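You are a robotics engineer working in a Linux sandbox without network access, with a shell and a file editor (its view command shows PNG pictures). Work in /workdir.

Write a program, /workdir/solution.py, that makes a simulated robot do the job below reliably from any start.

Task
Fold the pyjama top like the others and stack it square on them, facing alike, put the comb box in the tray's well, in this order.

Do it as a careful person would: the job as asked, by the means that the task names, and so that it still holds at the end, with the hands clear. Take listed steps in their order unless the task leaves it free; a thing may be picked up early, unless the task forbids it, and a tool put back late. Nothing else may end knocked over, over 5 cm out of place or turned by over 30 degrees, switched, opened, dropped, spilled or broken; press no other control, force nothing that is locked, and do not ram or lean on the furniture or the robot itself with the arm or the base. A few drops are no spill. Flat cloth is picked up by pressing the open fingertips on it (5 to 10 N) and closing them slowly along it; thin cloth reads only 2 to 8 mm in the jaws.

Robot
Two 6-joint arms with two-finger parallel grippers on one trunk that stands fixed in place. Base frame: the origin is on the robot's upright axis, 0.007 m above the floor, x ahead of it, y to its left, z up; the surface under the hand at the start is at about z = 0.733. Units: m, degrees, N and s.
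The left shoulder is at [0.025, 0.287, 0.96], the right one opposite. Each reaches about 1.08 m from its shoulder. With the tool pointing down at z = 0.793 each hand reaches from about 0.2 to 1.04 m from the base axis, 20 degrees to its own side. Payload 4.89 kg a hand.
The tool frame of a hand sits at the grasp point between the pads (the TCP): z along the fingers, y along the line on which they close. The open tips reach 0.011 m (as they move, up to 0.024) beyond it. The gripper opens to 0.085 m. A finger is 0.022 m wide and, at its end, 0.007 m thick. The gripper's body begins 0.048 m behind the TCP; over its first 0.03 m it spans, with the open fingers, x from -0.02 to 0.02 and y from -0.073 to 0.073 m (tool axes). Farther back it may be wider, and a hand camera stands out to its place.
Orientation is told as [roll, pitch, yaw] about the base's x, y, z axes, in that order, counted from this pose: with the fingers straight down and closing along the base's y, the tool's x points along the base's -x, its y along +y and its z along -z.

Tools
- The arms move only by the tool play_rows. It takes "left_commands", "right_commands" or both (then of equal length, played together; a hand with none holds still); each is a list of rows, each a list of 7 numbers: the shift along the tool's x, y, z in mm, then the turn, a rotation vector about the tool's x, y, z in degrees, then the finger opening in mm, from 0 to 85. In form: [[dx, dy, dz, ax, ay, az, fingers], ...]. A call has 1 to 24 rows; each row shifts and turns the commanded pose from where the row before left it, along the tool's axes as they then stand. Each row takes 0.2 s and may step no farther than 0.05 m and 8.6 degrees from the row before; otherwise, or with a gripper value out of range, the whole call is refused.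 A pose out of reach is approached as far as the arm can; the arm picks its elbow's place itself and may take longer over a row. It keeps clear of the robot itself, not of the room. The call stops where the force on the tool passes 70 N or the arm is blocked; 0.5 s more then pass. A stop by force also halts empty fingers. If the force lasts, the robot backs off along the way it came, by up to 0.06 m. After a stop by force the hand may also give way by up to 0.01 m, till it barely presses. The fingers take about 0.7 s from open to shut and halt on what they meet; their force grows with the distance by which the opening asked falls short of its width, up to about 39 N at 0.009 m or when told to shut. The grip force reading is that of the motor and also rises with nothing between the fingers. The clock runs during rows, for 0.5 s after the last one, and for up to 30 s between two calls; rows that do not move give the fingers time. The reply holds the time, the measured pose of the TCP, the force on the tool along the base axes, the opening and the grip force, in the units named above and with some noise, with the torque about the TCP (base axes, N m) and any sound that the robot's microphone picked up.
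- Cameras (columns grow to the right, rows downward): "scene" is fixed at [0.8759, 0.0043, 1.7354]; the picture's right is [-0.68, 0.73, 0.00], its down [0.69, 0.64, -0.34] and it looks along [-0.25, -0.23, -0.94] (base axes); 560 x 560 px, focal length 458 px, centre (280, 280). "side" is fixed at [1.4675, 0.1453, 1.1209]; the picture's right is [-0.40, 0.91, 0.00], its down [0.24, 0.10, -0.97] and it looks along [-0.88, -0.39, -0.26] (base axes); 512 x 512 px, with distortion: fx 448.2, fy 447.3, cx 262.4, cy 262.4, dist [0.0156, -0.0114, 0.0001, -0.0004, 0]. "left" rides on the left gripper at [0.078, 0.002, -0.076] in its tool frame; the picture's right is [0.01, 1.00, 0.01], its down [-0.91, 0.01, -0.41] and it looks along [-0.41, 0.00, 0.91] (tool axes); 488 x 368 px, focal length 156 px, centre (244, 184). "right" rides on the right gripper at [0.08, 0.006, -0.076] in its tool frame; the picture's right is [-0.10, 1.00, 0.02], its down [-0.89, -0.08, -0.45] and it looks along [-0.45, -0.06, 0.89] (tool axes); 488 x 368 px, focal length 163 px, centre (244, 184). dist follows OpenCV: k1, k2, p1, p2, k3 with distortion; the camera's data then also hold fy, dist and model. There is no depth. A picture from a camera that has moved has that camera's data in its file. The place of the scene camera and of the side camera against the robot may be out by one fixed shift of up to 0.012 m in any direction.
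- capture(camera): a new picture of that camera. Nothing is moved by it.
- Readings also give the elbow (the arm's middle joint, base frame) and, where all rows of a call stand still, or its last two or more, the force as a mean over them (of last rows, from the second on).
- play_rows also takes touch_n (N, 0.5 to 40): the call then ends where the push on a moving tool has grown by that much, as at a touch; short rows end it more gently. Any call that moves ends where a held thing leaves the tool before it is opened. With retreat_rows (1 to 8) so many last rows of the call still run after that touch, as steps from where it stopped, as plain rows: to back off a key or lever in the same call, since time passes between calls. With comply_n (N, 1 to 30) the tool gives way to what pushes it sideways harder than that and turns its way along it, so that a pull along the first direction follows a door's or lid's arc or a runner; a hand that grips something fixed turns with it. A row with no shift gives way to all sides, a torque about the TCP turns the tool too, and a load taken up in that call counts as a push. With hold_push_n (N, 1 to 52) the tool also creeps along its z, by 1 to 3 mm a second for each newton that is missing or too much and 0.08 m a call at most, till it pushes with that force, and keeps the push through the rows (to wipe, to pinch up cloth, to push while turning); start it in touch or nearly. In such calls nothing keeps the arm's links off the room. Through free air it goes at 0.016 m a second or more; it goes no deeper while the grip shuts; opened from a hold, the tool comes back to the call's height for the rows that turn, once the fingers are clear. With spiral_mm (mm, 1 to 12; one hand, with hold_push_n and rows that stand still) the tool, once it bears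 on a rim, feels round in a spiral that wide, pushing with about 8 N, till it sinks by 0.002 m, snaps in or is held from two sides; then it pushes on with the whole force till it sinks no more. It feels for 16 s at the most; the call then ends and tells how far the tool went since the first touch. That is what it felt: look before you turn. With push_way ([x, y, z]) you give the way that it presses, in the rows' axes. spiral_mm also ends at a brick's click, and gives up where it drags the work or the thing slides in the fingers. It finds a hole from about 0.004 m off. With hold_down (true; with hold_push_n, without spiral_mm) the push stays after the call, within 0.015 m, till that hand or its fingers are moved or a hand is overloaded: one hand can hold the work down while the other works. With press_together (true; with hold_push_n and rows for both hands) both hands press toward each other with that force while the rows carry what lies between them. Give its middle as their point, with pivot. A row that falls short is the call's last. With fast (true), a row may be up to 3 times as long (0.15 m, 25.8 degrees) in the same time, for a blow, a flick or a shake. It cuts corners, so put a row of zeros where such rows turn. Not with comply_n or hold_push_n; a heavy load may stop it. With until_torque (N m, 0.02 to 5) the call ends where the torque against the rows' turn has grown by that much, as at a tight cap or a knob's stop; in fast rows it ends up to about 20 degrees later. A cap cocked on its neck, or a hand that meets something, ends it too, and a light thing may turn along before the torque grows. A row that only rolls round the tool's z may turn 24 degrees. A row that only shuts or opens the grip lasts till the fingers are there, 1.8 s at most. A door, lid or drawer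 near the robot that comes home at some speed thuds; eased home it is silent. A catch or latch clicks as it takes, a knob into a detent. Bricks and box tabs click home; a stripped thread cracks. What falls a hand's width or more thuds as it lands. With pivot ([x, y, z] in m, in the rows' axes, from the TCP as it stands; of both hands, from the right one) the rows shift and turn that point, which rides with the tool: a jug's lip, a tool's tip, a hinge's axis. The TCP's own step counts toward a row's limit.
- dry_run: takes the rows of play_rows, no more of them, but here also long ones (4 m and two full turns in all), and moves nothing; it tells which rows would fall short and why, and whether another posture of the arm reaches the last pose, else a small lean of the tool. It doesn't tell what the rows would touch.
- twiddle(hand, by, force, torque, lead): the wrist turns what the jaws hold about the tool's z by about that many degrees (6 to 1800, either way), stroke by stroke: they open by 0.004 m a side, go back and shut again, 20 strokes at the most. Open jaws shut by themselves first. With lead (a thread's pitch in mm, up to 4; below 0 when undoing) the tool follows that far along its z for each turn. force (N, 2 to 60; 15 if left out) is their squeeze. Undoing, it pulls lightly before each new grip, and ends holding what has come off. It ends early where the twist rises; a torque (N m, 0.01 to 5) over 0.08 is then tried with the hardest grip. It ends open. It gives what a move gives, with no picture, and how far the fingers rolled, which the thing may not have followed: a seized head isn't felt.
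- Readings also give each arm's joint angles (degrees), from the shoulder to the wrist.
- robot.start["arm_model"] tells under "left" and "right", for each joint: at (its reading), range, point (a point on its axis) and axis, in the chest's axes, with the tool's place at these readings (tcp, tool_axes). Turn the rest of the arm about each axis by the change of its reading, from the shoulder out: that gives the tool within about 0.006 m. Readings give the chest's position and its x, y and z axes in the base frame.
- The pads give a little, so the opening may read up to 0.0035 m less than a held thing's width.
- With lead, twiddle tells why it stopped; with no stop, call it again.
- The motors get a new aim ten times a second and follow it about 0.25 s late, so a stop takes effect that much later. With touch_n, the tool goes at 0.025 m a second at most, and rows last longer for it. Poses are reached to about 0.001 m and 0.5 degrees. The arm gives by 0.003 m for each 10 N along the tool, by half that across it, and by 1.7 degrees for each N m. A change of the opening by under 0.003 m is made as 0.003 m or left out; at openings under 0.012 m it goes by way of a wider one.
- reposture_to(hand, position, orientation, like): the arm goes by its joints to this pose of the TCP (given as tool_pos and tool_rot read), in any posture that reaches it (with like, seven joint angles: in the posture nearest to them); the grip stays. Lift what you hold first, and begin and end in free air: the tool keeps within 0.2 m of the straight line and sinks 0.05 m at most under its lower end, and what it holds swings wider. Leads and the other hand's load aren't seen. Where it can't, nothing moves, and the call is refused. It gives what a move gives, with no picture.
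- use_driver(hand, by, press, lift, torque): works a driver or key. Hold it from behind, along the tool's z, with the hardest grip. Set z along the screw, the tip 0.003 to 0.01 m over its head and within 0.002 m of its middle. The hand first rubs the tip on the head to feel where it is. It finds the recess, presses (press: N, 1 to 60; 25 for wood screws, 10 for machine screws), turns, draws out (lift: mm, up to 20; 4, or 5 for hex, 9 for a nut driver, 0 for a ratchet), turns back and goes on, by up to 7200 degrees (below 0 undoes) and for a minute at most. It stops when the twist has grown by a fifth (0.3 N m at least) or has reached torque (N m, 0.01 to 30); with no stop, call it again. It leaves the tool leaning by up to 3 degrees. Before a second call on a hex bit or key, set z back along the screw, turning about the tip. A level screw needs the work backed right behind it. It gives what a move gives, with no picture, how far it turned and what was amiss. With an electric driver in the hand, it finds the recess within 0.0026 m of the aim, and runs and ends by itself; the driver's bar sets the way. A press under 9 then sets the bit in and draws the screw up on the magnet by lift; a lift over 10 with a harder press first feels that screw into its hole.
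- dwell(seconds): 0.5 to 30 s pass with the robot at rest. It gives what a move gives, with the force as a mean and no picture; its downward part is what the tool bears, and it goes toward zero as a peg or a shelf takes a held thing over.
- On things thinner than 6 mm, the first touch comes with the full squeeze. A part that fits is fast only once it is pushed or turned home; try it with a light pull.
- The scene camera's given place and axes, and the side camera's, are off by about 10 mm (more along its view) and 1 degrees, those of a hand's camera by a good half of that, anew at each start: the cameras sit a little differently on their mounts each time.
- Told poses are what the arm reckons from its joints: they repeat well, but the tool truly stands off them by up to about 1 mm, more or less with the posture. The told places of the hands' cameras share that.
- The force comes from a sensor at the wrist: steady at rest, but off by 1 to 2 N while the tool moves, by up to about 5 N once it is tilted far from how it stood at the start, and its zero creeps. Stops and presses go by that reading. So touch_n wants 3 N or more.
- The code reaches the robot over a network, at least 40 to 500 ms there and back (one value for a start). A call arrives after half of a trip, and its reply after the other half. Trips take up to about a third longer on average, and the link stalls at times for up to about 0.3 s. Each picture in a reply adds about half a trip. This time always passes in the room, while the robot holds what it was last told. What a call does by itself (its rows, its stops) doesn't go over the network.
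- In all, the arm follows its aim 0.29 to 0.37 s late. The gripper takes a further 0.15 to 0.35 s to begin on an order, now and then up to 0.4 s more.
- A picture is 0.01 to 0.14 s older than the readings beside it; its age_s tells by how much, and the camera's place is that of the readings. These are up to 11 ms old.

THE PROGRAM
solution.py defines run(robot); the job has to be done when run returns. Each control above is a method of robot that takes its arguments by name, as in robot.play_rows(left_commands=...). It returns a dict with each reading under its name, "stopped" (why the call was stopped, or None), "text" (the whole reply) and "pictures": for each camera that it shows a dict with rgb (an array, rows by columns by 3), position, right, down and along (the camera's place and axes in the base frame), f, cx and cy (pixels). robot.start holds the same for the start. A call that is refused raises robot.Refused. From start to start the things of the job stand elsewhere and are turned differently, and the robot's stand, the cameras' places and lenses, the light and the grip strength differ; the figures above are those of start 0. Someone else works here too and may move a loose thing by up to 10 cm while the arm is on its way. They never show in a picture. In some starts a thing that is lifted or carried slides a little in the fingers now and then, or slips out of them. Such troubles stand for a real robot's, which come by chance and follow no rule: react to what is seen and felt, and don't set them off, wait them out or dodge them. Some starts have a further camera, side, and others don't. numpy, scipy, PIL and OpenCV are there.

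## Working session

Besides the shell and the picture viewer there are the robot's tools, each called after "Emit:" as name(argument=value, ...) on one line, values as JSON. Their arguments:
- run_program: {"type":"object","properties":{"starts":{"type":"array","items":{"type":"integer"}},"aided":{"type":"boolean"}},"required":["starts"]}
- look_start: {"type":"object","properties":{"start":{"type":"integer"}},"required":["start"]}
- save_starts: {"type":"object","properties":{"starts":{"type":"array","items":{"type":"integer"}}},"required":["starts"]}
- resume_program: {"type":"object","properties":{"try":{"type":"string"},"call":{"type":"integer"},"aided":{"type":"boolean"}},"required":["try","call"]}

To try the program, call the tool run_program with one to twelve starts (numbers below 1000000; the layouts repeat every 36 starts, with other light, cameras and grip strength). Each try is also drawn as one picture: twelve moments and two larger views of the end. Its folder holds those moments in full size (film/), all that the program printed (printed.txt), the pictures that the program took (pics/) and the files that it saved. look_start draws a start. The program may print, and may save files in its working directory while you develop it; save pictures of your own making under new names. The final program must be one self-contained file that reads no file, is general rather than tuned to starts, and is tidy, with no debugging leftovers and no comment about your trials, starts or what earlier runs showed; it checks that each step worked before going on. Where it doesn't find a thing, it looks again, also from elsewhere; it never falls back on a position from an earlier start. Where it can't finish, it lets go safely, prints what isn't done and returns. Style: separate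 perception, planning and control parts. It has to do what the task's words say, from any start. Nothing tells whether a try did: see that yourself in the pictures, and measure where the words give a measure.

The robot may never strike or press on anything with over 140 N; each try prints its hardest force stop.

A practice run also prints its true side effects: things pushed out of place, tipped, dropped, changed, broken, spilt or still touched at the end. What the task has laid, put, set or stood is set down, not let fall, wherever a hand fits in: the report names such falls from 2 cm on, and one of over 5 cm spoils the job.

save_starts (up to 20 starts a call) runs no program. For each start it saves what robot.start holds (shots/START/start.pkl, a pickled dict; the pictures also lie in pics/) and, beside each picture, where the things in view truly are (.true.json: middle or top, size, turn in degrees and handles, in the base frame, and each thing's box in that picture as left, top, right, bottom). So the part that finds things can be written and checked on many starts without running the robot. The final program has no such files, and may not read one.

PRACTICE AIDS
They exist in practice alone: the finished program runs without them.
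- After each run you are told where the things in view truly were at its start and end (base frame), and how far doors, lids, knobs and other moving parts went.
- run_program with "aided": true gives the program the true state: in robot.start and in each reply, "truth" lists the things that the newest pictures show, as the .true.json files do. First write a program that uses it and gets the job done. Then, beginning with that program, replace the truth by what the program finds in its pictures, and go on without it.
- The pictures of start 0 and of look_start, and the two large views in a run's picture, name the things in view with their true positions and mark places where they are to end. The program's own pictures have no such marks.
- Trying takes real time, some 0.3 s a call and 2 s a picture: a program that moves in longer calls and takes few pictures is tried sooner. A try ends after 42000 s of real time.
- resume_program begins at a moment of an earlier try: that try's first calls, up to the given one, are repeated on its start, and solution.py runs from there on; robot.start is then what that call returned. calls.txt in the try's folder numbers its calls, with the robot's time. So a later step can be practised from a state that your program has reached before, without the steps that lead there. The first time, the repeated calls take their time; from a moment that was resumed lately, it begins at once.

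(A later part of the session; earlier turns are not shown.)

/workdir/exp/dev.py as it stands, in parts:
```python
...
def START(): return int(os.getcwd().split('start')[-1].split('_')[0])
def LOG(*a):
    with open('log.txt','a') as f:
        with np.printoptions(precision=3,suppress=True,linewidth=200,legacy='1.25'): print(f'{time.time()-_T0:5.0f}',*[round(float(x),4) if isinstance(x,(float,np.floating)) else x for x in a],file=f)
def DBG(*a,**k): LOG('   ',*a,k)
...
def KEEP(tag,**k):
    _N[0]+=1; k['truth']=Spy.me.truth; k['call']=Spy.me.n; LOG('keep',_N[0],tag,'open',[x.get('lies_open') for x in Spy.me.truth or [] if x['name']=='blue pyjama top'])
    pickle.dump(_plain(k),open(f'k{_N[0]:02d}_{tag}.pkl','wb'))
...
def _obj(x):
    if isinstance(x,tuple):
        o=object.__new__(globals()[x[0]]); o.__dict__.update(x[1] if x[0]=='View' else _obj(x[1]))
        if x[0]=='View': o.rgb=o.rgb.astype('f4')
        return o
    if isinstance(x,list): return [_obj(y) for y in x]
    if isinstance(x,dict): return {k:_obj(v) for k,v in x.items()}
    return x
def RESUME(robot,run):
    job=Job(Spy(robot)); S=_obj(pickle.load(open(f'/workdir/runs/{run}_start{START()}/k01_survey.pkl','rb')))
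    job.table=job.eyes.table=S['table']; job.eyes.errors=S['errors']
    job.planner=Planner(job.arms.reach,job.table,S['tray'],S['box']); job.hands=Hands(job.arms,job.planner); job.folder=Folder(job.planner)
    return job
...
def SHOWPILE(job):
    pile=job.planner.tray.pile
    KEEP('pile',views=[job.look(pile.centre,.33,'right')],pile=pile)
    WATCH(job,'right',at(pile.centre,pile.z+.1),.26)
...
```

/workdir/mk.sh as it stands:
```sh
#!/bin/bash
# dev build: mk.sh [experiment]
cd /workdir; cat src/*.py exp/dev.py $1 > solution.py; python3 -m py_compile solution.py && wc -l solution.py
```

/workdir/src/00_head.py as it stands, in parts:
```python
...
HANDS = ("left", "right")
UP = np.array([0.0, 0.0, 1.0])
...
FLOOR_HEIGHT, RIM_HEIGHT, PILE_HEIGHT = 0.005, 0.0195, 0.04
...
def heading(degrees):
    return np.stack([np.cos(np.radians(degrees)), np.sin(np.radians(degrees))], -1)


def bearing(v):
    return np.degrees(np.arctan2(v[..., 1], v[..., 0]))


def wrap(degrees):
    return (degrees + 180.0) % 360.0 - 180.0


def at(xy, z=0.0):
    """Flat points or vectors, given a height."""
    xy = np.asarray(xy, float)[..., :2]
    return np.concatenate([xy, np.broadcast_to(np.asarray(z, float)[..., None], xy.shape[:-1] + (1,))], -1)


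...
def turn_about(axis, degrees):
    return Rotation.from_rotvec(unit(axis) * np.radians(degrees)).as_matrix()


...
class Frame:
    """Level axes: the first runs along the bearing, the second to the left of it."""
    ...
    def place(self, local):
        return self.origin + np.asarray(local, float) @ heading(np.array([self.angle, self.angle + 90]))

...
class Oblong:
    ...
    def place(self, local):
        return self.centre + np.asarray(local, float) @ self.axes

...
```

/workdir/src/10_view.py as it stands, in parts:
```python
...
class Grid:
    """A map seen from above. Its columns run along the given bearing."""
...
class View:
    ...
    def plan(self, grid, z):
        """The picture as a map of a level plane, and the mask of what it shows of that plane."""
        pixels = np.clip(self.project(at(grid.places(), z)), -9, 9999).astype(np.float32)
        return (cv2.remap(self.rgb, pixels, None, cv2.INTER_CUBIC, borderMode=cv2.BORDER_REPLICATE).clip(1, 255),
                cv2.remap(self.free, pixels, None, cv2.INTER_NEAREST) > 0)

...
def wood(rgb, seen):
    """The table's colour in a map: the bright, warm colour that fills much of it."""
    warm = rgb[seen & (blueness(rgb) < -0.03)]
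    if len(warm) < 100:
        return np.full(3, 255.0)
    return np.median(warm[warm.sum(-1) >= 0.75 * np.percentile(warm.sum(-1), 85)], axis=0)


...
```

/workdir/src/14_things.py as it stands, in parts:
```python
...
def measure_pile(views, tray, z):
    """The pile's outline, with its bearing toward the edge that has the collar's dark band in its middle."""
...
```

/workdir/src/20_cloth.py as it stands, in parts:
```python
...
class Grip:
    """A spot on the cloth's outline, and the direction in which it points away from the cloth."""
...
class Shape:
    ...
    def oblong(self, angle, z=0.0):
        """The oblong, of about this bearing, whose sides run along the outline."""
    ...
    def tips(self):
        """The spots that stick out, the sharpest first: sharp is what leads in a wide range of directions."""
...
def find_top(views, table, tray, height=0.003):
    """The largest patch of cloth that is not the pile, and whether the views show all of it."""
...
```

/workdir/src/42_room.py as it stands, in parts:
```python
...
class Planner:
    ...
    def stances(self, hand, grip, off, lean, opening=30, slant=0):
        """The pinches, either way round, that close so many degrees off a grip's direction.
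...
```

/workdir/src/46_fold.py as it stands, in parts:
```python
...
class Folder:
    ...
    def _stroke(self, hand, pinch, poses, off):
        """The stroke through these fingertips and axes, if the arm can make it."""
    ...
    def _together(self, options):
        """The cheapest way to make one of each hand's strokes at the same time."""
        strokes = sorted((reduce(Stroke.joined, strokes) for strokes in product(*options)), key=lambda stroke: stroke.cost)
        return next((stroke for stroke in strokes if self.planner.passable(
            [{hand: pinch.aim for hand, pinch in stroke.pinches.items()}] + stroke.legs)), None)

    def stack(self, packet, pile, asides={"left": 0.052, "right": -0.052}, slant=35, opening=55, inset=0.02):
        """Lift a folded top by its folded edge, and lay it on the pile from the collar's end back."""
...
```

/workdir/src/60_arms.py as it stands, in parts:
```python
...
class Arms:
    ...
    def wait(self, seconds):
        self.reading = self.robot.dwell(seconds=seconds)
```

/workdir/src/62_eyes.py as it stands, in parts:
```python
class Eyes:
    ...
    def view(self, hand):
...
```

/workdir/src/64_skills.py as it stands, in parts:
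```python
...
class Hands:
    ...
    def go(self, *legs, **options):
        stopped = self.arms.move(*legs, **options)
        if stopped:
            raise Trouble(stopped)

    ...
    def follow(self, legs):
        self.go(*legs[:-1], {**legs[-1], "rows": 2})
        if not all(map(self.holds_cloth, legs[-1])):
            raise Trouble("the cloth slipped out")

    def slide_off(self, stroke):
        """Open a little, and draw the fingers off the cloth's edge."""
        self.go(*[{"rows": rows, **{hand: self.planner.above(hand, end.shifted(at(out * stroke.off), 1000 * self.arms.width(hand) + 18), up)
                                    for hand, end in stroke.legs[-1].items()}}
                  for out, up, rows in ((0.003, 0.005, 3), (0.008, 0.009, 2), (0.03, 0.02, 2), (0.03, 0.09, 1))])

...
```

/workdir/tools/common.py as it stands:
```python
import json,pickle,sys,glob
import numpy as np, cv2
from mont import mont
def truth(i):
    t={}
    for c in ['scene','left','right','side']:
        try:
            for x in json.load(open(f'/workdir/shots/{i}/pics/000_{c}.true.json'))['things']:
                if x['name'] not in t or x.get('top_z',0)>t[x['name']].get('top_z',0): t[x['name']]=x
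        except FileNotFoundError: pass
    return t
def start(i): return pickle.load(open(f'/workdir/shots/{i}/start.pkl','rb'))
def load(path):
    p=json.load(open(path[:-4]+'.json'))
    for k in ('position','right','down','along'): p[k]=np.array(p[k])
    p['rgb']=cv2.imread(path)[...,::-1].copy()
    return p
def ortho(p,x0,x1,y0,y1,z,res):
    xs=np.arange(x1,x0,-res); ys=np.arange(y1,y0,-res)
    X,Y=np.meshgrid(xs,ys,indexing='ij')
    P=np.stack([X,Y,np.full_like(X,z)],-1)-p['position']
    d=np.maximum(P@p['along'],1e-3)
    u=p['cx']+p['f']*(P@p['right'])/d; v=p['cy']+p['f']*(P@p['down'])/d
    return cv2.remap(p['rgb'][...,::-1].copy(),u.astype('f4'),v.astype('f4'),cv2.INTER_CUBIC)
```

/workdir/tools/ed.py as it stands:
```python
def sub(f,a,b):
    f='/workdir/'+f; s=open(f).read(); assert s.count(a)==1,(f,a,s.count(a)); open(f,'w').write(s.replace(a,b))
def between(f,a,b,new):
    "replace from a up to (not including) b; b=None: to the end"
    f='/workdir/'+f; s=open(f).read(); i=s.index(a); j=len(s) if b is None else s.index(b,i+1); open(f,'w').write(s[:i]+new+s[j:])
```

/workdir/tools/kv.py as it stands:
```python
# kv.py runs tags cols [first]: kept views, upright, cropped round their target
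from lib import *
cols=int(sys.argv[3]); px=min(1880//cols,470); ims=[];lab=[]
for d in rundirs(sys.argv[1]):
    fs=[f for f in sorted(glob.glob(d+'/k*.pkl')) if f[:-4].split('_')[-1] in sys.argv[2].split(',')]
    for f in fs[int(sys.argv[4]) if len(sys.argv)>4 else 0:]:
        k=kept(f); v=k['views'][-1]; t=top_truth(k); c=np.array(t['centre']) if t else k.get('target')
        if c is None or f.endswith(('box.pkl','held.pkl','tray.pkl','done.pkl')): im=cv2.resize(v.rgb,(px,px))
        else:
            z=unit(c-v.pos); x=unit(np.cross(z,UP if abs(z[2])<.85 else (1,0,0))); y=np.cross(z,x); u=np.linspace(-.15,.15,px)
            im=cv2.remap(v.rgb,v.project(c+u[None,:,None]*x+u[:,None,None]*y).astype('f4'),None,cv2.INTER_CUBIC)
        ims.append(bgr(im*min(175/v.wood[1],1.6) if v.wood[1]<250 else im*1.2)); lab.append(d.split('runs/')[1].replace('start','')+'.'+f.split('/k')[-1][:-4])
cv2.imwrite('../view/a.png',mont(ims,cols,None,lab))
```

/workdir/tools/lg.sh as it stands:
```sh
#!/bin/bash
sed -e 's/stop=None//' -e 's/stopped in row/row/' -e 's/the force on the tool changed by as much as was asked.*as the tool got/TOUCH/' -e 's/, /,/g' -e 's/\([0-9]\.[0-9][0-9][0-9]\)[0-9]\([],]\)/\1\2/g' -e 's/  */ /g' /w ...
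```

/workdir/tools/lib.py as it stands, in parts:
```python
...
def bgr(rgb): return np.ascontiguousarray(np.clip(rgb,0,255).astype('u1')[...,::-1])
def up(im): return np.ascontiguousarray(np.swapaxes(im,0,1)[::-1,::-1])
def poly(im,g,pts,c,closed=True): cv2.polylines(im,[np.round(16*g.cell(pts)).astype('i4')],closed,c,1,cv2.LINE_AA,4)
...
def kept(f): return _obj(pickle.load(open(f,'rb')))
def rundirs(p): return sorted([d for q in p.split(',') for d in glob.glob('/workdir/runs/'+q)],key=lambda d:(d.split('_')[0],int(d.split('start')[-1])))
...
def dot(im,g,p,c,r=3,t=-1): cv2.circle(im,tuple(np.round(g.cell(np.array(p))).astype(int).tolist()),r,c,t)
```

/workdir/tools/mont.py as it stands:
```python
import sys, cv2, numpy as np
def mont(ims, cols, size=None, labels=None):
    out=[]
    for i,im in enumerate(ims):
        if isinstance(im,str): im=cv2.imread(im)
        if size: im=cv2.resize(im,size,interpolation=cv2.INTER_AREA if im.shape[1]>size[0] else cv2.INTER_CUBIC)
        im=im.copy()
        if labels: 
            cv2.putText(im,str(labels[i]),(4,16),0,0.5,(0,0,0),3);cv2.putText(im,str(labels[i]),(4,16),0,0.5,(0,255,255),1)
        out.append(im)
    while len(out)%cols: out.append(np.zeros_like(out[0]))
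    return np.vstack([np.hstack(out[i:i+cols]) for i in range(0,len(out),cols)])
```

View /workdir/view/a.png

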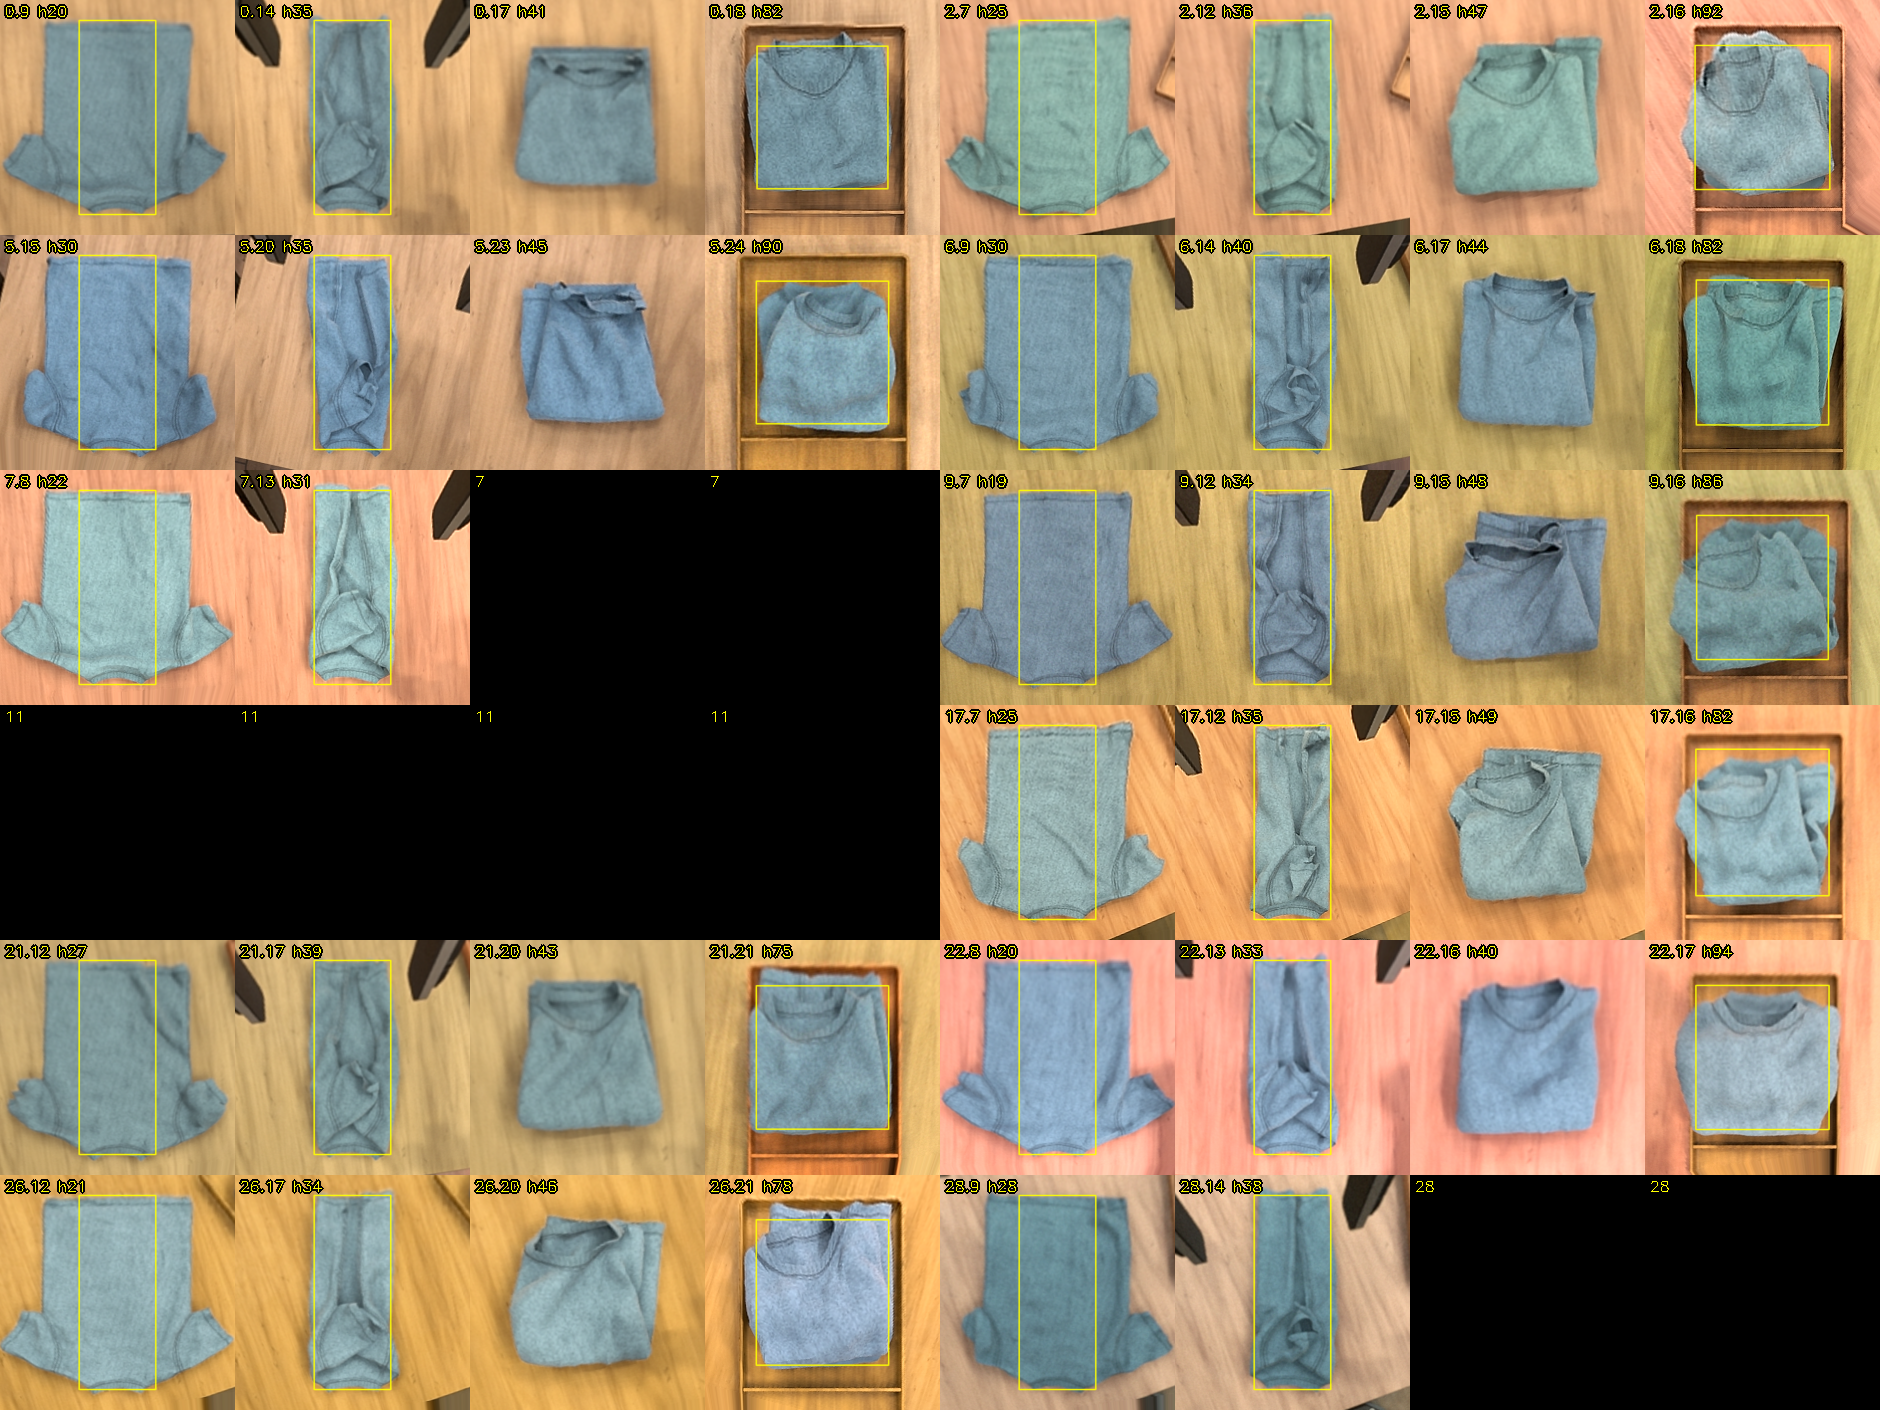

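```bash
cd /workdir/tools; cat > st5.py <<'EOF'
# mid-fold views as maps in the fold's frame
from lib import *
ims=[]; lab=[]; W=1880//10
for d in rundirs(sys.argv[1]):
    st=d.split('start')[1]; S=kept(sorted(glob.glob(f'/workdir/runs/*_start{st}/k01_survey.pkl'))[-1]); tab,tray=S['table'],S['tray']
    for f in sorted(glob.glob(d+'/k*_'+sys.argv[2]+'.pkl')):
        k=kept(f); s=k['stroke']; ends=np.array([a.tips[:2] for a in s.legs[-1].values()]); fr=Frame(ends.mean(0)+.022*s.off,bearing(s.off))
        for v in k['views']:
            g=Grid(fr.place((-.13,0)),(.42,.28),.28/W,fr.angle); im=bgr(v.plan(g,tab.z+.005)[0]*190/v.wood[1]); poly(im,g,fr.place([(0,.08),(-.38,.08),(-.38,-.08),(0,-.08)]),(0,255,255))
            for e in ends: dot(im,g,e,(0,0,255))
            ims.append(cv2.resize(up(im),(W,W*3//2))); lab.append(st)
cv2.imwrite('../view/a.png',mont(ims,10,None,lab))
EOF
python3 st5.py '019_*' mid; for s in 0 2 5 6 7 9 17 21 22 26 28; do echo "== $s"; ./lg.sh 019_start$s | grep -A11 " half " | grep -E "half|#|TEXT" | sed -n '1p;5p;7p' | cut -c1-200; done; ./lg.sh 019_start11 | grep -m1 -B3 TEXT | cut -c1-600;  ./lg.sh 019_start28 | grep -m1 -B1 TEXT | cut -c1-600
```

```text
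== 0
 1646 half [0. 0.] [0.37 0. ] [ 0.369 -0.058 0.372 0.054] {'opening': 42,'slant': 0}
 1722 #117 t=266.4 l:[0.704,0.247,0.761][0.0,-0.2,-97.5] F[-2.5,0.5,7.4] w0.0032 g38.7 r:[0.685,0.142,0.762][-0.1,-9.0,82.4] F[-0.7,1.1,6.8] w0.0036 g12.8
 1842 #123 t=275.0 l:[0.862,0.225,0.774][-16.9,0.5,-97.8] F[0.0,-1.0,1.2] w0.0029 g38.6 r:[0.838,0.116,0.777][5.1,-22.1,83.5] F[0.8,2.2,0.0] w0.0032 g11.0
== 2
 1081 half [0.002 0. ] [0.374 0. ] [ 0.379 -0.051 0.37 0.061] {'opening': 45,'slant': 30}
 1129 #99 t=180.5 l:[0.753,0.297,0.755][-30.0,-0.2,70.1] F[-0.3,-0.4,4.3] w0.0019 g52.7 r:[0.720,0.182,0.755][-40.4,-38.0,97.7] F[-3.6,0.6,3.8] w0.0019 g53.0
 1230 #105 t=189.0 l:[0.914,0.243,0.770][5.7,-5.6,71.0] F[-0.7,-0.8,0.0] w0.0019 g52.8 r:[0.886,0.12,0.768][31.4,-43.2,48.8] F[-2.0,0.6,1.8] w0.0019 g52.5
== 5
 2348 half [0.01 0. ] [0.378 0. ] [ 0.378 -0.056 0.385 0.056] {'opening': 55,'slant': 35}
 2396 #162 t=395.8 l:[0.708,0.148,0.766][35.7,-0.5,-90.5] F[-2.6,1.8,7.7] w0.0048 g25.5 r:[0.700,0.040,0.767][-35.9,-7.9,95.0] F[-1.9,-0.8,8.4] w0.0036 g4.1
 2472 #168 t=404.1 l:[0.874,0.147,0.783][-9.4,-2.4,-90.6] F[-0.7,0.3,3.5] w0.0043 g25.7 r:[0.864,0.040,0.786][2.5,-17.4,91.3] F[-1.4,0.9,1.9] w0.0032 g3.6
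== 6
 1507 half [0.004 0. ] [0.376 0. ] [ 0.372 -0.06 0.386 0.052] {'opening': 42,'slant': 0}
 1571 #111 t=241.4 l:[0.720,0.319,0.760][-0.2,-0.2,79.2] F[-2.6,0.5,7.6] w0.0061 g8.2 r:[0.683,0.207,0.759][-0.4,-36.8,79.4] F[-0.3,-2.0,6.8] w0.0035 g16.1
 1677 #117 t=249.9 l:[0.881,0.289,0.772][17.1,-1.6,79.1] F[-0.7,0.4,2.3] w0.0029 g41.5 r:[0.844,0.172,0.772][21.3,-41.7,67.1] F[3.4,-2.3,-1.4] w0.0032 g15.9
== 7
 1294 half [0. 0.] [0.368 0. ] [ 0.369 -0.058 0.37 0.054] {'opening': 45,'slant': 30}
 1346 #105 t=203.7 l:[0.688,0.250,0.754][29.9,0.2,-96.4] F[-1.4,-1.2,5.7] w0.0016 g0.1 r:[0.674,0.143,0.756][-30.1,-7.9,88.1] F[-2.8,-0.4,7.7] w0.0024 g9.0
 packet=job.fold_in_half(lie,**[dict(opening=42,slant=0),dict(opening=45,slant=30),dict(opening=55,slant=35)][i%3])
== 9
 1207 half [0.006 0. ] [0.373 0. ] [ 0.376 -0.057 0.372 0.055] {'opening': 55,'slant': 35}
 1256 #89 t=190.9 l:[0.687,0.253,0.753][35.2,-0.2,-99.4] F[1.5,-0.2,0.9] w0.002 g24.0 r:[0.673,0.147,0.757][-35.4,-7.8,86.0] F[-1.1,0.9,3.8] w0.004 g6.5
 1363 #95 t=200.3 l:[0.851,0.228,0.77][-16.8,0.7,-98.9] F[0.3,0.3,0.9] w0.0017 g23.8 r:[0.833,0.119,0.773][5.2,-22.8,82.6] F[0.8,0.7,0.7] w0.004 g5.9
== 17
 1144 half [0.004 0. ] [0.371 0. ] [ 0.375 -0.058 0.375 0.054] {'opening': 45,'slant': 30}
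 1203 #93 t=179.6 l:[0.710,0.287,0.753][30.2,-0.1,-107.9] F[1.0,-0.5,5.6] w0.0015 g26.8 r:[0.675,0.184,0.756][-31.7,-16.2,81.7] F[-2.0,0.0,6.9] w0.0028 g32.6
 1272 #99 t=185.6 l:[0.874,0.235,0.768][-12.9,2.6,-107.2] F[-0.7,-0.6,0.3] w0.0013 g26.9 r:[0.840,0.125,0.771][15.1,-28.6,68.9] F[-0.7,-0.9,1.8] w0.0028 g31.4
== 21
 1700 half [0.002 0. ] [0.376 0. ] [ 0.381 -0.053 0.382 0.059] {'opening': 55,'slant': 35}
 1739 #133 t=274.1 l:[0.709,0.313,0.769][35.0,0.0,-101.2] F[-2.5,1.9,8.2] w0.002 g6.1 r:[0.684,0.208,0.769][-35.3,-7.5,84.2] F[-1.0,0.9,9.2] w0.0035 g4.8
 1798 #139 t=280.6 l:[0.882,0.281,0.782][-13.3,2.2,-101.2] F[-0.2,0.5,0.2] w0.0011 g2.7 r:[0.851,0.168,0.786][-4.4,-31.0,85.6] F[-1.1,-2.8,-0.1] w0.0035 g4.7
== 22
 1247 half [0.004 0. ] [0.375 0. ] [ 0.378 -0.052 0.374 0.06 ] {'opening': 42,'slant': 0}
 1319 #101 t=217.4 l:[0.749,0.202,0.774][0.4,0.1,-99.3] F[0.6,-0.2,9.0] w0.0059 g4.9 r:[0.734,0.096,0.776][0.2,-9.1,81.0] F[-1.8,0.4,6.6] w0.0033 g10.2
 1406 #107 t=224.0 l:[0.901,0.177,0.789][-5.0,0.5,-99.2] F[-1.3,-0.5,1.4] w0.0026 g28.1 r:[0.886,0.067,0.793][0.5,-23.3,83.9] F[-0.7,0.2,1.9] w0.0033 g10.4
== 26
 2102 half [0.001 0. ] [0.376 0. ] [ 0.382 -0.053 0.373 0.059] {'opening': 45,'slant': 30}
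 2139 #163 t=361.2 l:[0.662,0.376,0.758][30.2,0.4,-104.0] F[-2.2,2.2,6.9] w0.0032 g2.5 r:[0.645,0.267,0.76][-31.4,-15.5,85.3] F[-0.6,0.7,3.1] w0.0036 g3.7
 2193 #169 t=368.8 l:[0.840,0.331,0.773][-24.5,0.1,-104.2] F[-1.0,-0.5,-2.0] w0.0028 g2.4 r:[0.816,0.216,0.777][9.1,-34.9,75.7] F[-1.7,1.8,-0.9] w0.0036 g2.8
== 28
 1513 half [-0.009 0. ] [0.374 0. ] [ 0.37 -0.056 0.375 0.057] {'opening': 55,'slant': 35}
 1558 #121 t=241.7 l:[0.610,0.419,0.759][35.2,0.0,-95.8] F[-0.1,-0.3,4.7] w0.0015 g96.4 r:[0.590,0.306,0.759][-38.7,-21.9,100.4] F[-3.4,-0.8,9.1] w0.0032 g14.2
 1600 TEXT ["left hand out of reach,approached as far as the arm can: row 5 (row 5: the arm would meet the robot's body; short by 0.031 m and 2.0 degrees)"]
 884 #64 t=128.7 l:[0.936,0.175,0.772][0.1,-5.3,-56.9] F[1.8,0.7,6.2] w0.002 g22.1 r:[0.721,0.223,0.771][-0.1,-5.2,31.7] F[-0.4,1.4,5.9] w0.0024 g21.6
 902 #65 t=130.6 l:[0.936,0.175,0.838][-0.1,-5.3,-56.8] F[0.5,-0.5,0.0] w0.002 g22.1 r:[0.721,0.222,0.837][-0.1,-5.1,31.8] F[0.4,-0.3,0.0] w0.0024 g21.5
 918 #66 t=132.5 OUT OF REACH l:[0.937,0.176,0.851][10.8,-15.6,-50.3] F[0.2,0.4,0.0] w0.002 g21.7 r:[0.723,0.193,0.854][-1.5,-24.0,36.5] F[1.0,-0.5,0.7] w0.0024 g21.1
 918 TEXT ['left hand out of reach,approached as far as the arm can: row 1 (row 1: the arm would meet the other arm; short by 0.003 m and 5.0 degrees)']
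 1600 #124 t=244.7 OUT OF REACH l:[0.464,0.431,0.771][34.6,1.2,-97.3] F[0.3,0.1,0.5] w0.0015 g97.4 r:[0.417,0.322,0.771][-37.7,-22.1,100.2] F[1.3,-0.8,-1.6] w0.0027 g13.6
 1600 TEXT ["left hand out of reach,approached as far as the arm can: row 5 (row 5: the arm would meet the robot's body; short by 0.031 m and 2.0 degrees)"]
```

View /workdir/view/a.png

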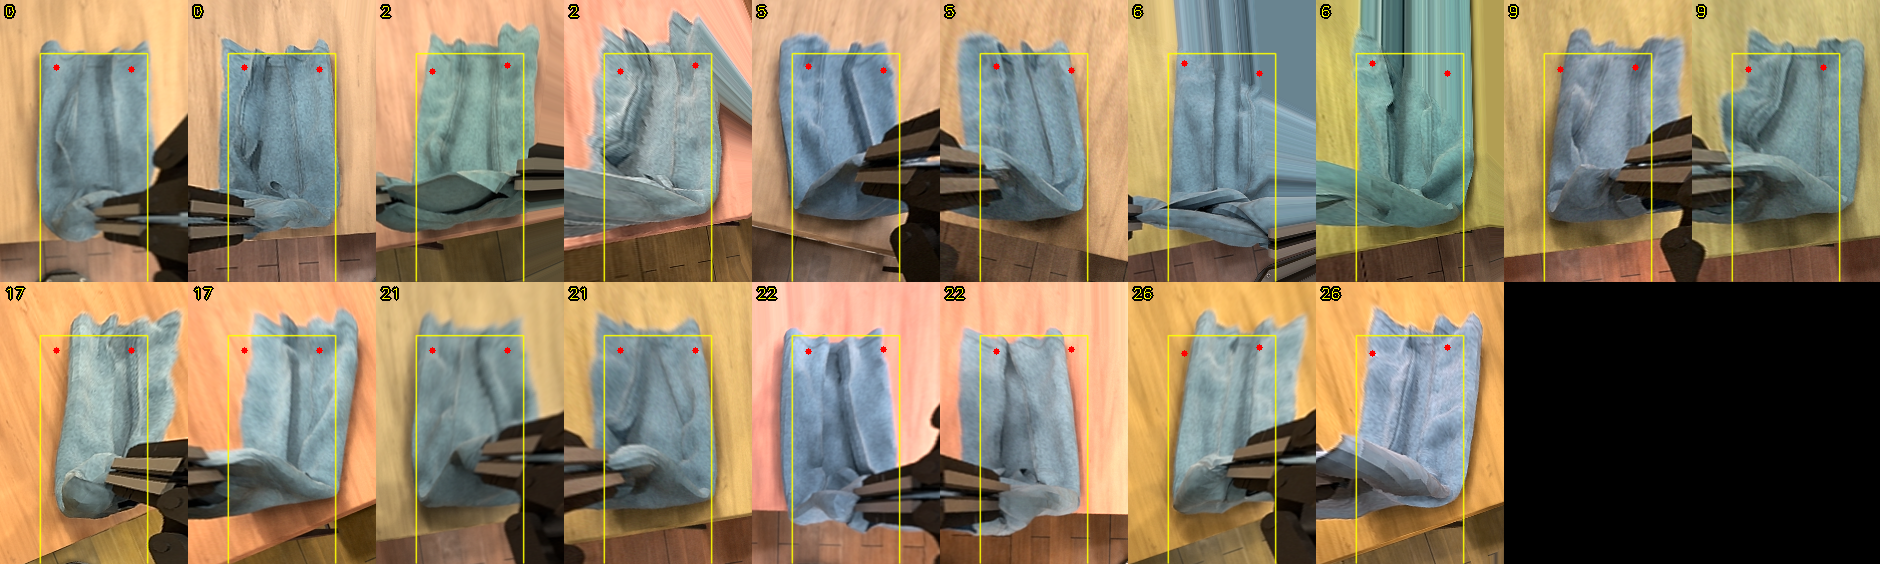

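```bash
cd /workdir/tools && python3 - <<'EOF'
from ed import *
between('src/46_fold.py','    def stack(',None,'''    def stack(self, packet, pile, swing=None, aside=0.055, slant=35, opening=55, inset=0.02, most=0.19):
        """Lift a folded top by its folded edge, and lay it on the pile from the collar's end back."""
        start, goal = (Frame(part.place((inset - packet.size[0] / 2, 0.0)), part.angle) for part in (packet, pile))
        turn = wrap(goal.angle - start.angle)
        for run in np.arange(most, -0.001, -0.01):
            between = Frame((start.origin + goal.origin) / 2, start.angle + turn / 2)
            path = [(start, 0.0, self.z + 0.04, 0), (start, 0.02, self.z + 0.13, 0), (start, 0.03, pile.z + 0.2, 0),
                    (between, 0.0, pile.z + 0.21, 10)]
            path += [(goal, run + ahead, pile.z + height, 25) for ahead, height in swing]
            path += [(goal, min(ahead, run), pile.z + height, tilt) for ahead, height, tilt in
                     ((0.015, 0.024, 20), (0.0, 0.012, 15))]
            options = [[stroke for lean in range(0, 46, 9)
                        for pinch in self.planner.stances(hand, Grip(start.place((-inset, side * aside)), -heading(start.angle)), 0,
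                                                          side * lean, opening, slant)
                        if (stroke := self._stroke(hand, pinch, [
                            (at(frame.place((ahead, side * aside)), z), turn_about(at(heading(frame.angle + 90)), -tilt)
                             @ turn_about(UP, frame.angle - start.angle) @ pinch.aim.axes) for frame, ahead, z, tilt in path],
                            -heading(goal.angle)))] for hand, side in zip(HANDS, (1, -1))]
            if stroke := self._together(options):
                DBG(run=run)
                return stroke
        DBG(run=0, options=list(map(len, options)))
        return None
''')
open('/workdir/exp/dev.py','a').write('''def KEPT(run,name):
    import glob; return _obj(pickle.load(open(glob.glob(f'/workdir/runs/{run}_start{START()}/{name}_*.pkl')[0],'rb')))
''')
EOF
cat > calls.py <<'EOF'
from lib import *
for d in rundirs(sys.argv[1]): print(d.split('/')[-1],*[f.split('/k')[-1][:-4]+':'+str(pickle.load(open(f,'rb'))['call']) for f in sorted(glob.glob(d+'/k*.pkl'))[-int(sys.argv[2]):]])
EOF
python3 calls.py 019_start22,019_start0 5; grep " transfer " ../runs/019_start22/log.txt; sed -n '108,112p' ../runs/019_start22/calls.txt | cut -c1-100
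cd .. && cat > exp/e16.py <<'EOF'

def run(robot):
    job=RESUME(robot,'019'); H=job.hands
    job.planner.tray.pile=pile=measure_pile(KEPT('019','k02')['views'],job.planner.tray,job.table.z+PILE_HEIGHT)
    job.arms.wait(.5) if 0 else None
    packet=find_top(KEPT('019','k16')['views'],job.table,job.planner.tray,.014)[0].oblong(-9)
    KEEP('look',views=[job.eyes.view('left')])
    swing=[(-.16,.21),(-.08,.205),(0,.20),(0,.10),(-.005,.04)]
    s=job.folder.stack(packet,pile,swing); LOG('transfer',packet,pile)
    H.pinch(s.pinches); H.follow(s.legs[:5]); job.arms.wait(.8)
    H.go(*s.legs[5:],fast=True); H.slide_off(s); SHOWPILE(job)
EOF
./mk.sh exp/e16.py
```

```text
019_start0 15_pinched:119 16_mid:122 17_look:126 18_pile:135 19_watch:137
019_start22 14_pinched:103 15_mid:106 16_look:110 17_pile:118 18_watch:120
 1438 transfer {} Oblong(centre=array([0.832, 0.142]), angle=-9.165789910900948, size=array([0.187, 0.173]), z=0.0) Oblong(centre=array([ 0.928, -0.278]), angle=-8.25, size=array([0.184, 0.17 ]), z=0.7885991148872552) (['left', 'right'], 2.1152555095288195)
108 226.7 s play_rows
109 229.7 s play_rows
110 229.9 s capture
111 234.4 s play_rows
112 236.8 s play_rows
1740 solution.py
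```

Emit:
resume_program(try="019_start22", call=109, aided=true)

```text
start 22: the program ran to its end; ended at 266 s after 14 calls; force stops 0; side effects: none; picture: runs/020_start22/film.png
truly, at the start (base frame, m): blue pyjama top middle [0.876, 0.088, 0.781], its own corners (two of the hem, then the upper outer ends) [[0.976, 0.102, 0.75], [0.887, 0.122, 0.748], [0.822, 0.171, 0.751], [0.892, -0.012, 0.748]], the middle of its top edge [0.775, 0.066, 0.758], 23% lying open; comb box middle [0.847, -0.541, 0.756], turned -68.0 degrees; tray's well top [0.778, -0.259, 0.752], turned -98.0 degrees
truly, at the end (base frame, m): blue pyjama top middle [0.908, -0.271, 0.807], its own corners (two of the hem, then the upper outer ends) [[0.984, -0.258, 0.799], [0.971, -0.29, 0.804], [0.952, -0.252, 0.812], [0.924, -0.303, 0.799]], the middle of its top edge [0.998, -0.289, 0.793], 25% lying open; comb box middle [0.847, -0.541, 0.756], turned -68.0 degrees; tray's well top [0.778, -0.259, 0.752], turned -98.0 degrees
```

```bash
cd /workdir/tools && python3 kv.py 019_start0,019_start6,019_start21,019_start22,020_start22 pile,watch 4; ./lg.sh 020_start22 | cut -c1-200 | tail -14
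```

```text
 1311 {'run': 0.0799999999999999}
 1311 transfer Oblong(centre=array([0.832,0.142]),angle=-9.165789878165901,size=array([0.187,0.173]),z=0.0) Oblong(centre=array([ 0.928,-0.278]),angle=-8.25,size=array([0.184,0.17 ]),z=0.7885991148872
 1316 #2 t=237.4 l:[0.751,0.210,0.879][38.2,-21.9,-115.9] F[0.8,0.8,0.2] w0.0554 g0.0 r:[0.734,0.101,0.877][-34.9,-0.1,80.7] F[-0.7,0.3,0.3] w0.0551 g0.1
 1321 #3 t=239.8 l:[0.751,0.212,0.789][38.2,-21.9,-115.4] F[0.8,0.4,0.5] w0.0554 g0.0 r:[0.734,0.101,0.788][-34.9,-0.1,80.7] F[-1.0,0.2,1.0] w0.0551 g0.1
 1337 #4 t=242.0 l:[0.773,0.208,0.776][38.5,-21.9,-115.3] F[-1.0,0.2,6.9] w0.0079 g25.2 r:[0.734,0.101,0.788][-34.9,-0.1,80.7] F[-0.6,-0.1,1.2] w0.0551 g0.0
 1374 #5 t=244.8 l:[0.773,0.208,0.776][38.5,-21.9,-115.2] F[-0.6,-0.3,6.9] w0.0079 g25.6 r:[0.757,0.097,0.775][-35.3,0.0,80.6] F[-2.2,-0.8,5.7] w0.0079 g25.9
 1440 #6 t=249.7 l:[0.761,-0.198,1.007][62.3,-13.0,-122.3] F[1.8,0.3,-0.9] w0.0076 g24.0 r:[0.751,-0.305,1.007][-59.4,0.2,82.1] F[-0.5,-0.6,1.0] w0.0073 g24.1
 1517 #8 t=254.1 l:[0.843,-0.209,0.818][53.6,-16.8,-119.3] F[1.1,0.2,0.1] w0.0076 g24.5 r:[0.829,-0.320,0.816][-50.4,-0.1,81.6] F[-1.4,0.1,1.6] w0.0073 g24.4
 1552 #9 t=256.9 l:[0.813,-0.204,0.907][53.0,-17.3,-119.7] F[1.1,0.2,0.0] w0.0261 g0.1 r:[0.799,-0.315,0.906][-49.8,0.1,81.6] F[-1.0,-0.5,1.1] w0.0251 g0.1
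 1555 #10 t=260.1 l:[0.58,0.499,1.030][0.1,-10.1,23.5] F[-0.6,-0.4,-0.8] w0.0261 g0.0 r:[0.905,-0.278,1.002][0.1,-10.1,0.6] F[-0.7,-0.4,0.0] w0.0851 g0.1
 1556 keep 2 pile open [0.25]
 1558 #12 t=262.9 l:[0.58,0.499,1.030][0.1,-10.1,23.5] F[-0.3,-0.7,-0.2] w0.0261 g0.1 r:[0.753,-0.279,0.952][0.0,-69.7,0.8] F[-1.0,-1.1,3.0] w0.0851 g0.0
 1559 keep 3 watch open [0.25]
 1561 #14 t=265.6 l:[0.580,0.500,1.030][0.1,-10.1,23.5] F[-0.1,-1.0,-1.1] w0.0261 g0.0 r:[0.580,-0.5,1.027][0.3,-10.1,-23.9] F[0.2,0.4,0.0] w0.0851 g0.0
```

View /workdir/view/a.png

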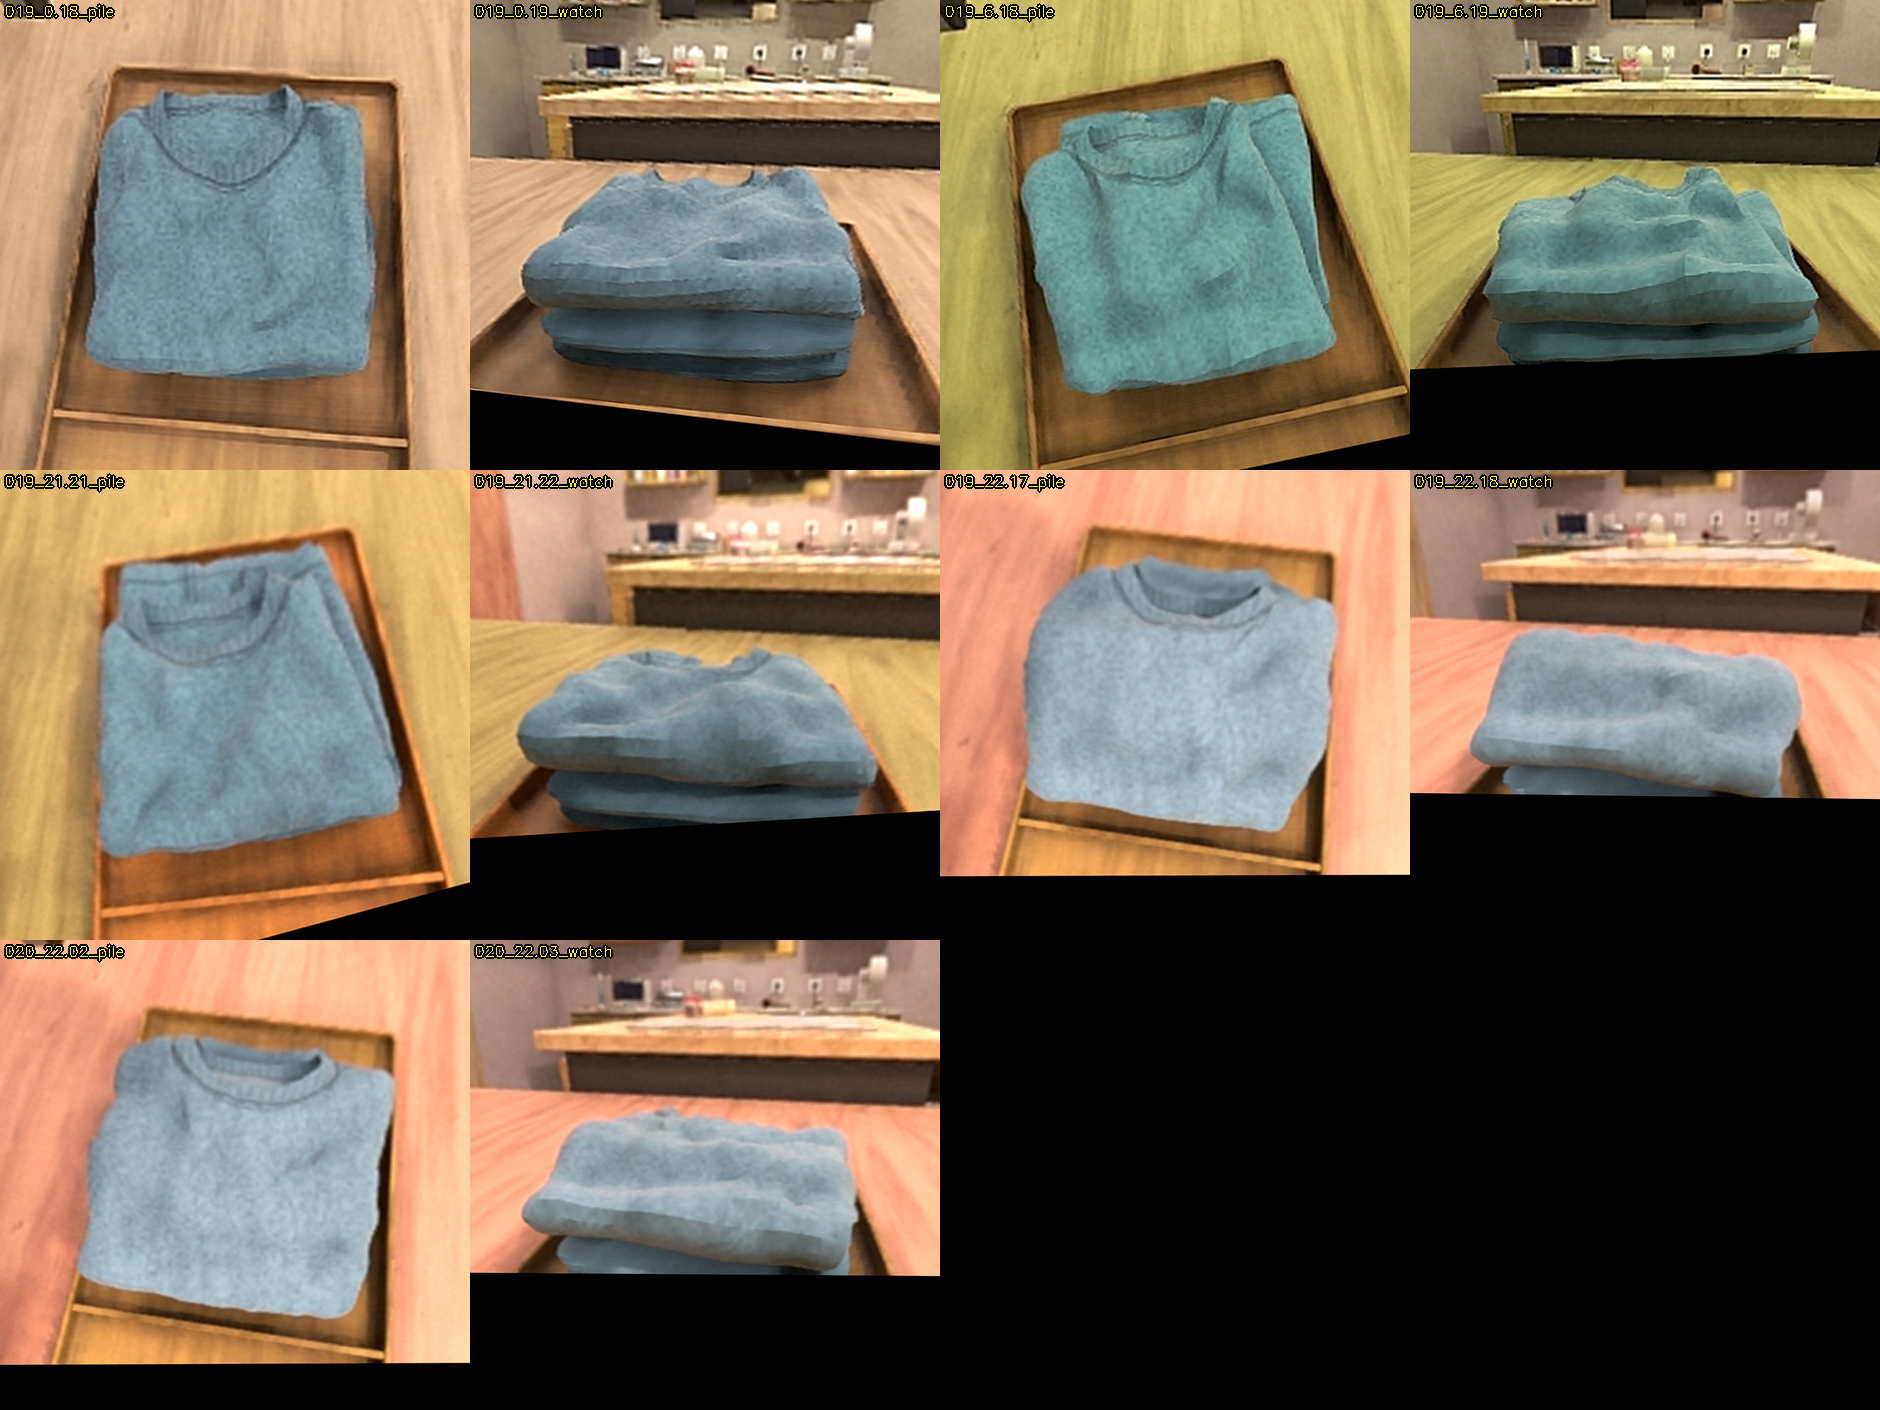

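```bash
cd /workdir && tail -9 runs/020_start22/calls.txt | head -4; sed -i 's/swing=.*/swing=[(-.20,.22),(-.14,.21),(-.01,.17),(-.01,.07),(-.02,.04)]/' exp/e16.py && ./mk.sh exp/e16.py
```

```text
115 249.7 s play_rows
116 251.2 s dwell
117 254.1 s play_rows
118 256.9 s play_rows
1740 solution.py
```

Emit:
resume_program(try="019_start22", call=109, aided=true)

```text
start 22: the program ran to its end; ended at 263 s after 14 calls; force stops 0; side effects: none; picture: runs/021_start22/film.png
truly, at the start (base frame, m): blue pyjama top middle [0.876, 0.088, 0.781], its own corners (two of the hem, then the upper outer ends) [[0.976, 0.102, 0.75], [0.887, 0.122, 0.748], [0.822, 0.171, 0.751], [0.892, -0.012, 0.748]], the middle of its top edge [0.775, 0.066, 0.758], 23% lying open; comb box middle [0.847, -0.541, 0.756], turned -68.0 degrees; tray's well top [0.778, -0.259, 0.752], turned -98.0 degrees
truly, at the end (base frame, m): blue pyjama top middle [0.907, -0.269, 0.81], its own corners (two of the hem, then the upper outer ends) [[0.964, -0.252, 0.792], [0.935, -0.277, 0.791], [0.963, -0.256, 0.816], [0.934, -0.296, 0.817]], the middle of its top edge [0.992, -0.283, 0.793], 24% lying open; comb box middle [0.847, -0.541, 0.756], turned -68.0 degrees; tray's well top [0.778, -0.259, 0.752], turned -98.0 degrees
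```

```bash
cd /workdir && tail -9 runs/021_start22/calls.txt | head -4; sed -i 's/swing=.*/swing=[(-.28,.21),(-.145,.21),(-.01,.20),(-.01,.10),(-.02,.04)]/' exp/e16.py && ./mk.sh exp/e16.py
```

```text
115 247.7 s play_rows
116 249.2 s dwell
117 252.3 s play_rows
118 254.9 s play_rows
1740 solution.py
```

Emit:
resume_program(try="019_start22", call=109, aided=true)

```text
start 22: the program ran to its end; ended at 263 s after 14 calls; force stops 0; side effects: none; picture: runs/022_start22/film.png
truly, at the start (base frame, m): blue pyjama top middle [0.876, 0.088, 0.781], its own corners (two of the hem, then the upper outer ends) [[0.976, 0.102, 0.75], [0.887, 0.122, 0.748], [0.822, 0.171, 0.751], [0.892, -0.012, 0.748]], the middle of its top edge [0.775, 0.066, 0.758], 23% lying open; comb box middle [0.847, -0.541, 0.756], turned -68.0 degrees; tray's well top [0.778, -0.259, 0.752], turned -98.0 degrees
truly, at the end (base frame, m): blue pyjama top middle [0.912, -0.275, 0.807], its own corners (two of the hem, then the upper outer ends) [[0.975, -0.253, 0.798], [0.956, -0.285, 0.792], [0.969, -0.273, 0.82], [0.945, -0.312, 0.815]], the middle of its top edge [0.992, -0.299, 0.795], 26% lying open; comb box middle [0.847, -0.541, 0.756], turned -68.0 degrees; tray's well top [0.778, -0.259, 0.752], turned -98.0 degrees
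```

```bash
cd /workdir/tools && tail -9 ../runs/022_start22/calls.txt | head -4; python3 kv.py 021_start22,022_start22 pile,watch 4
```

```text
115 247.5 s play_rows
116 249.0 s dwell
117 251.3 s play_rows
118 254.7 s play_rows
```

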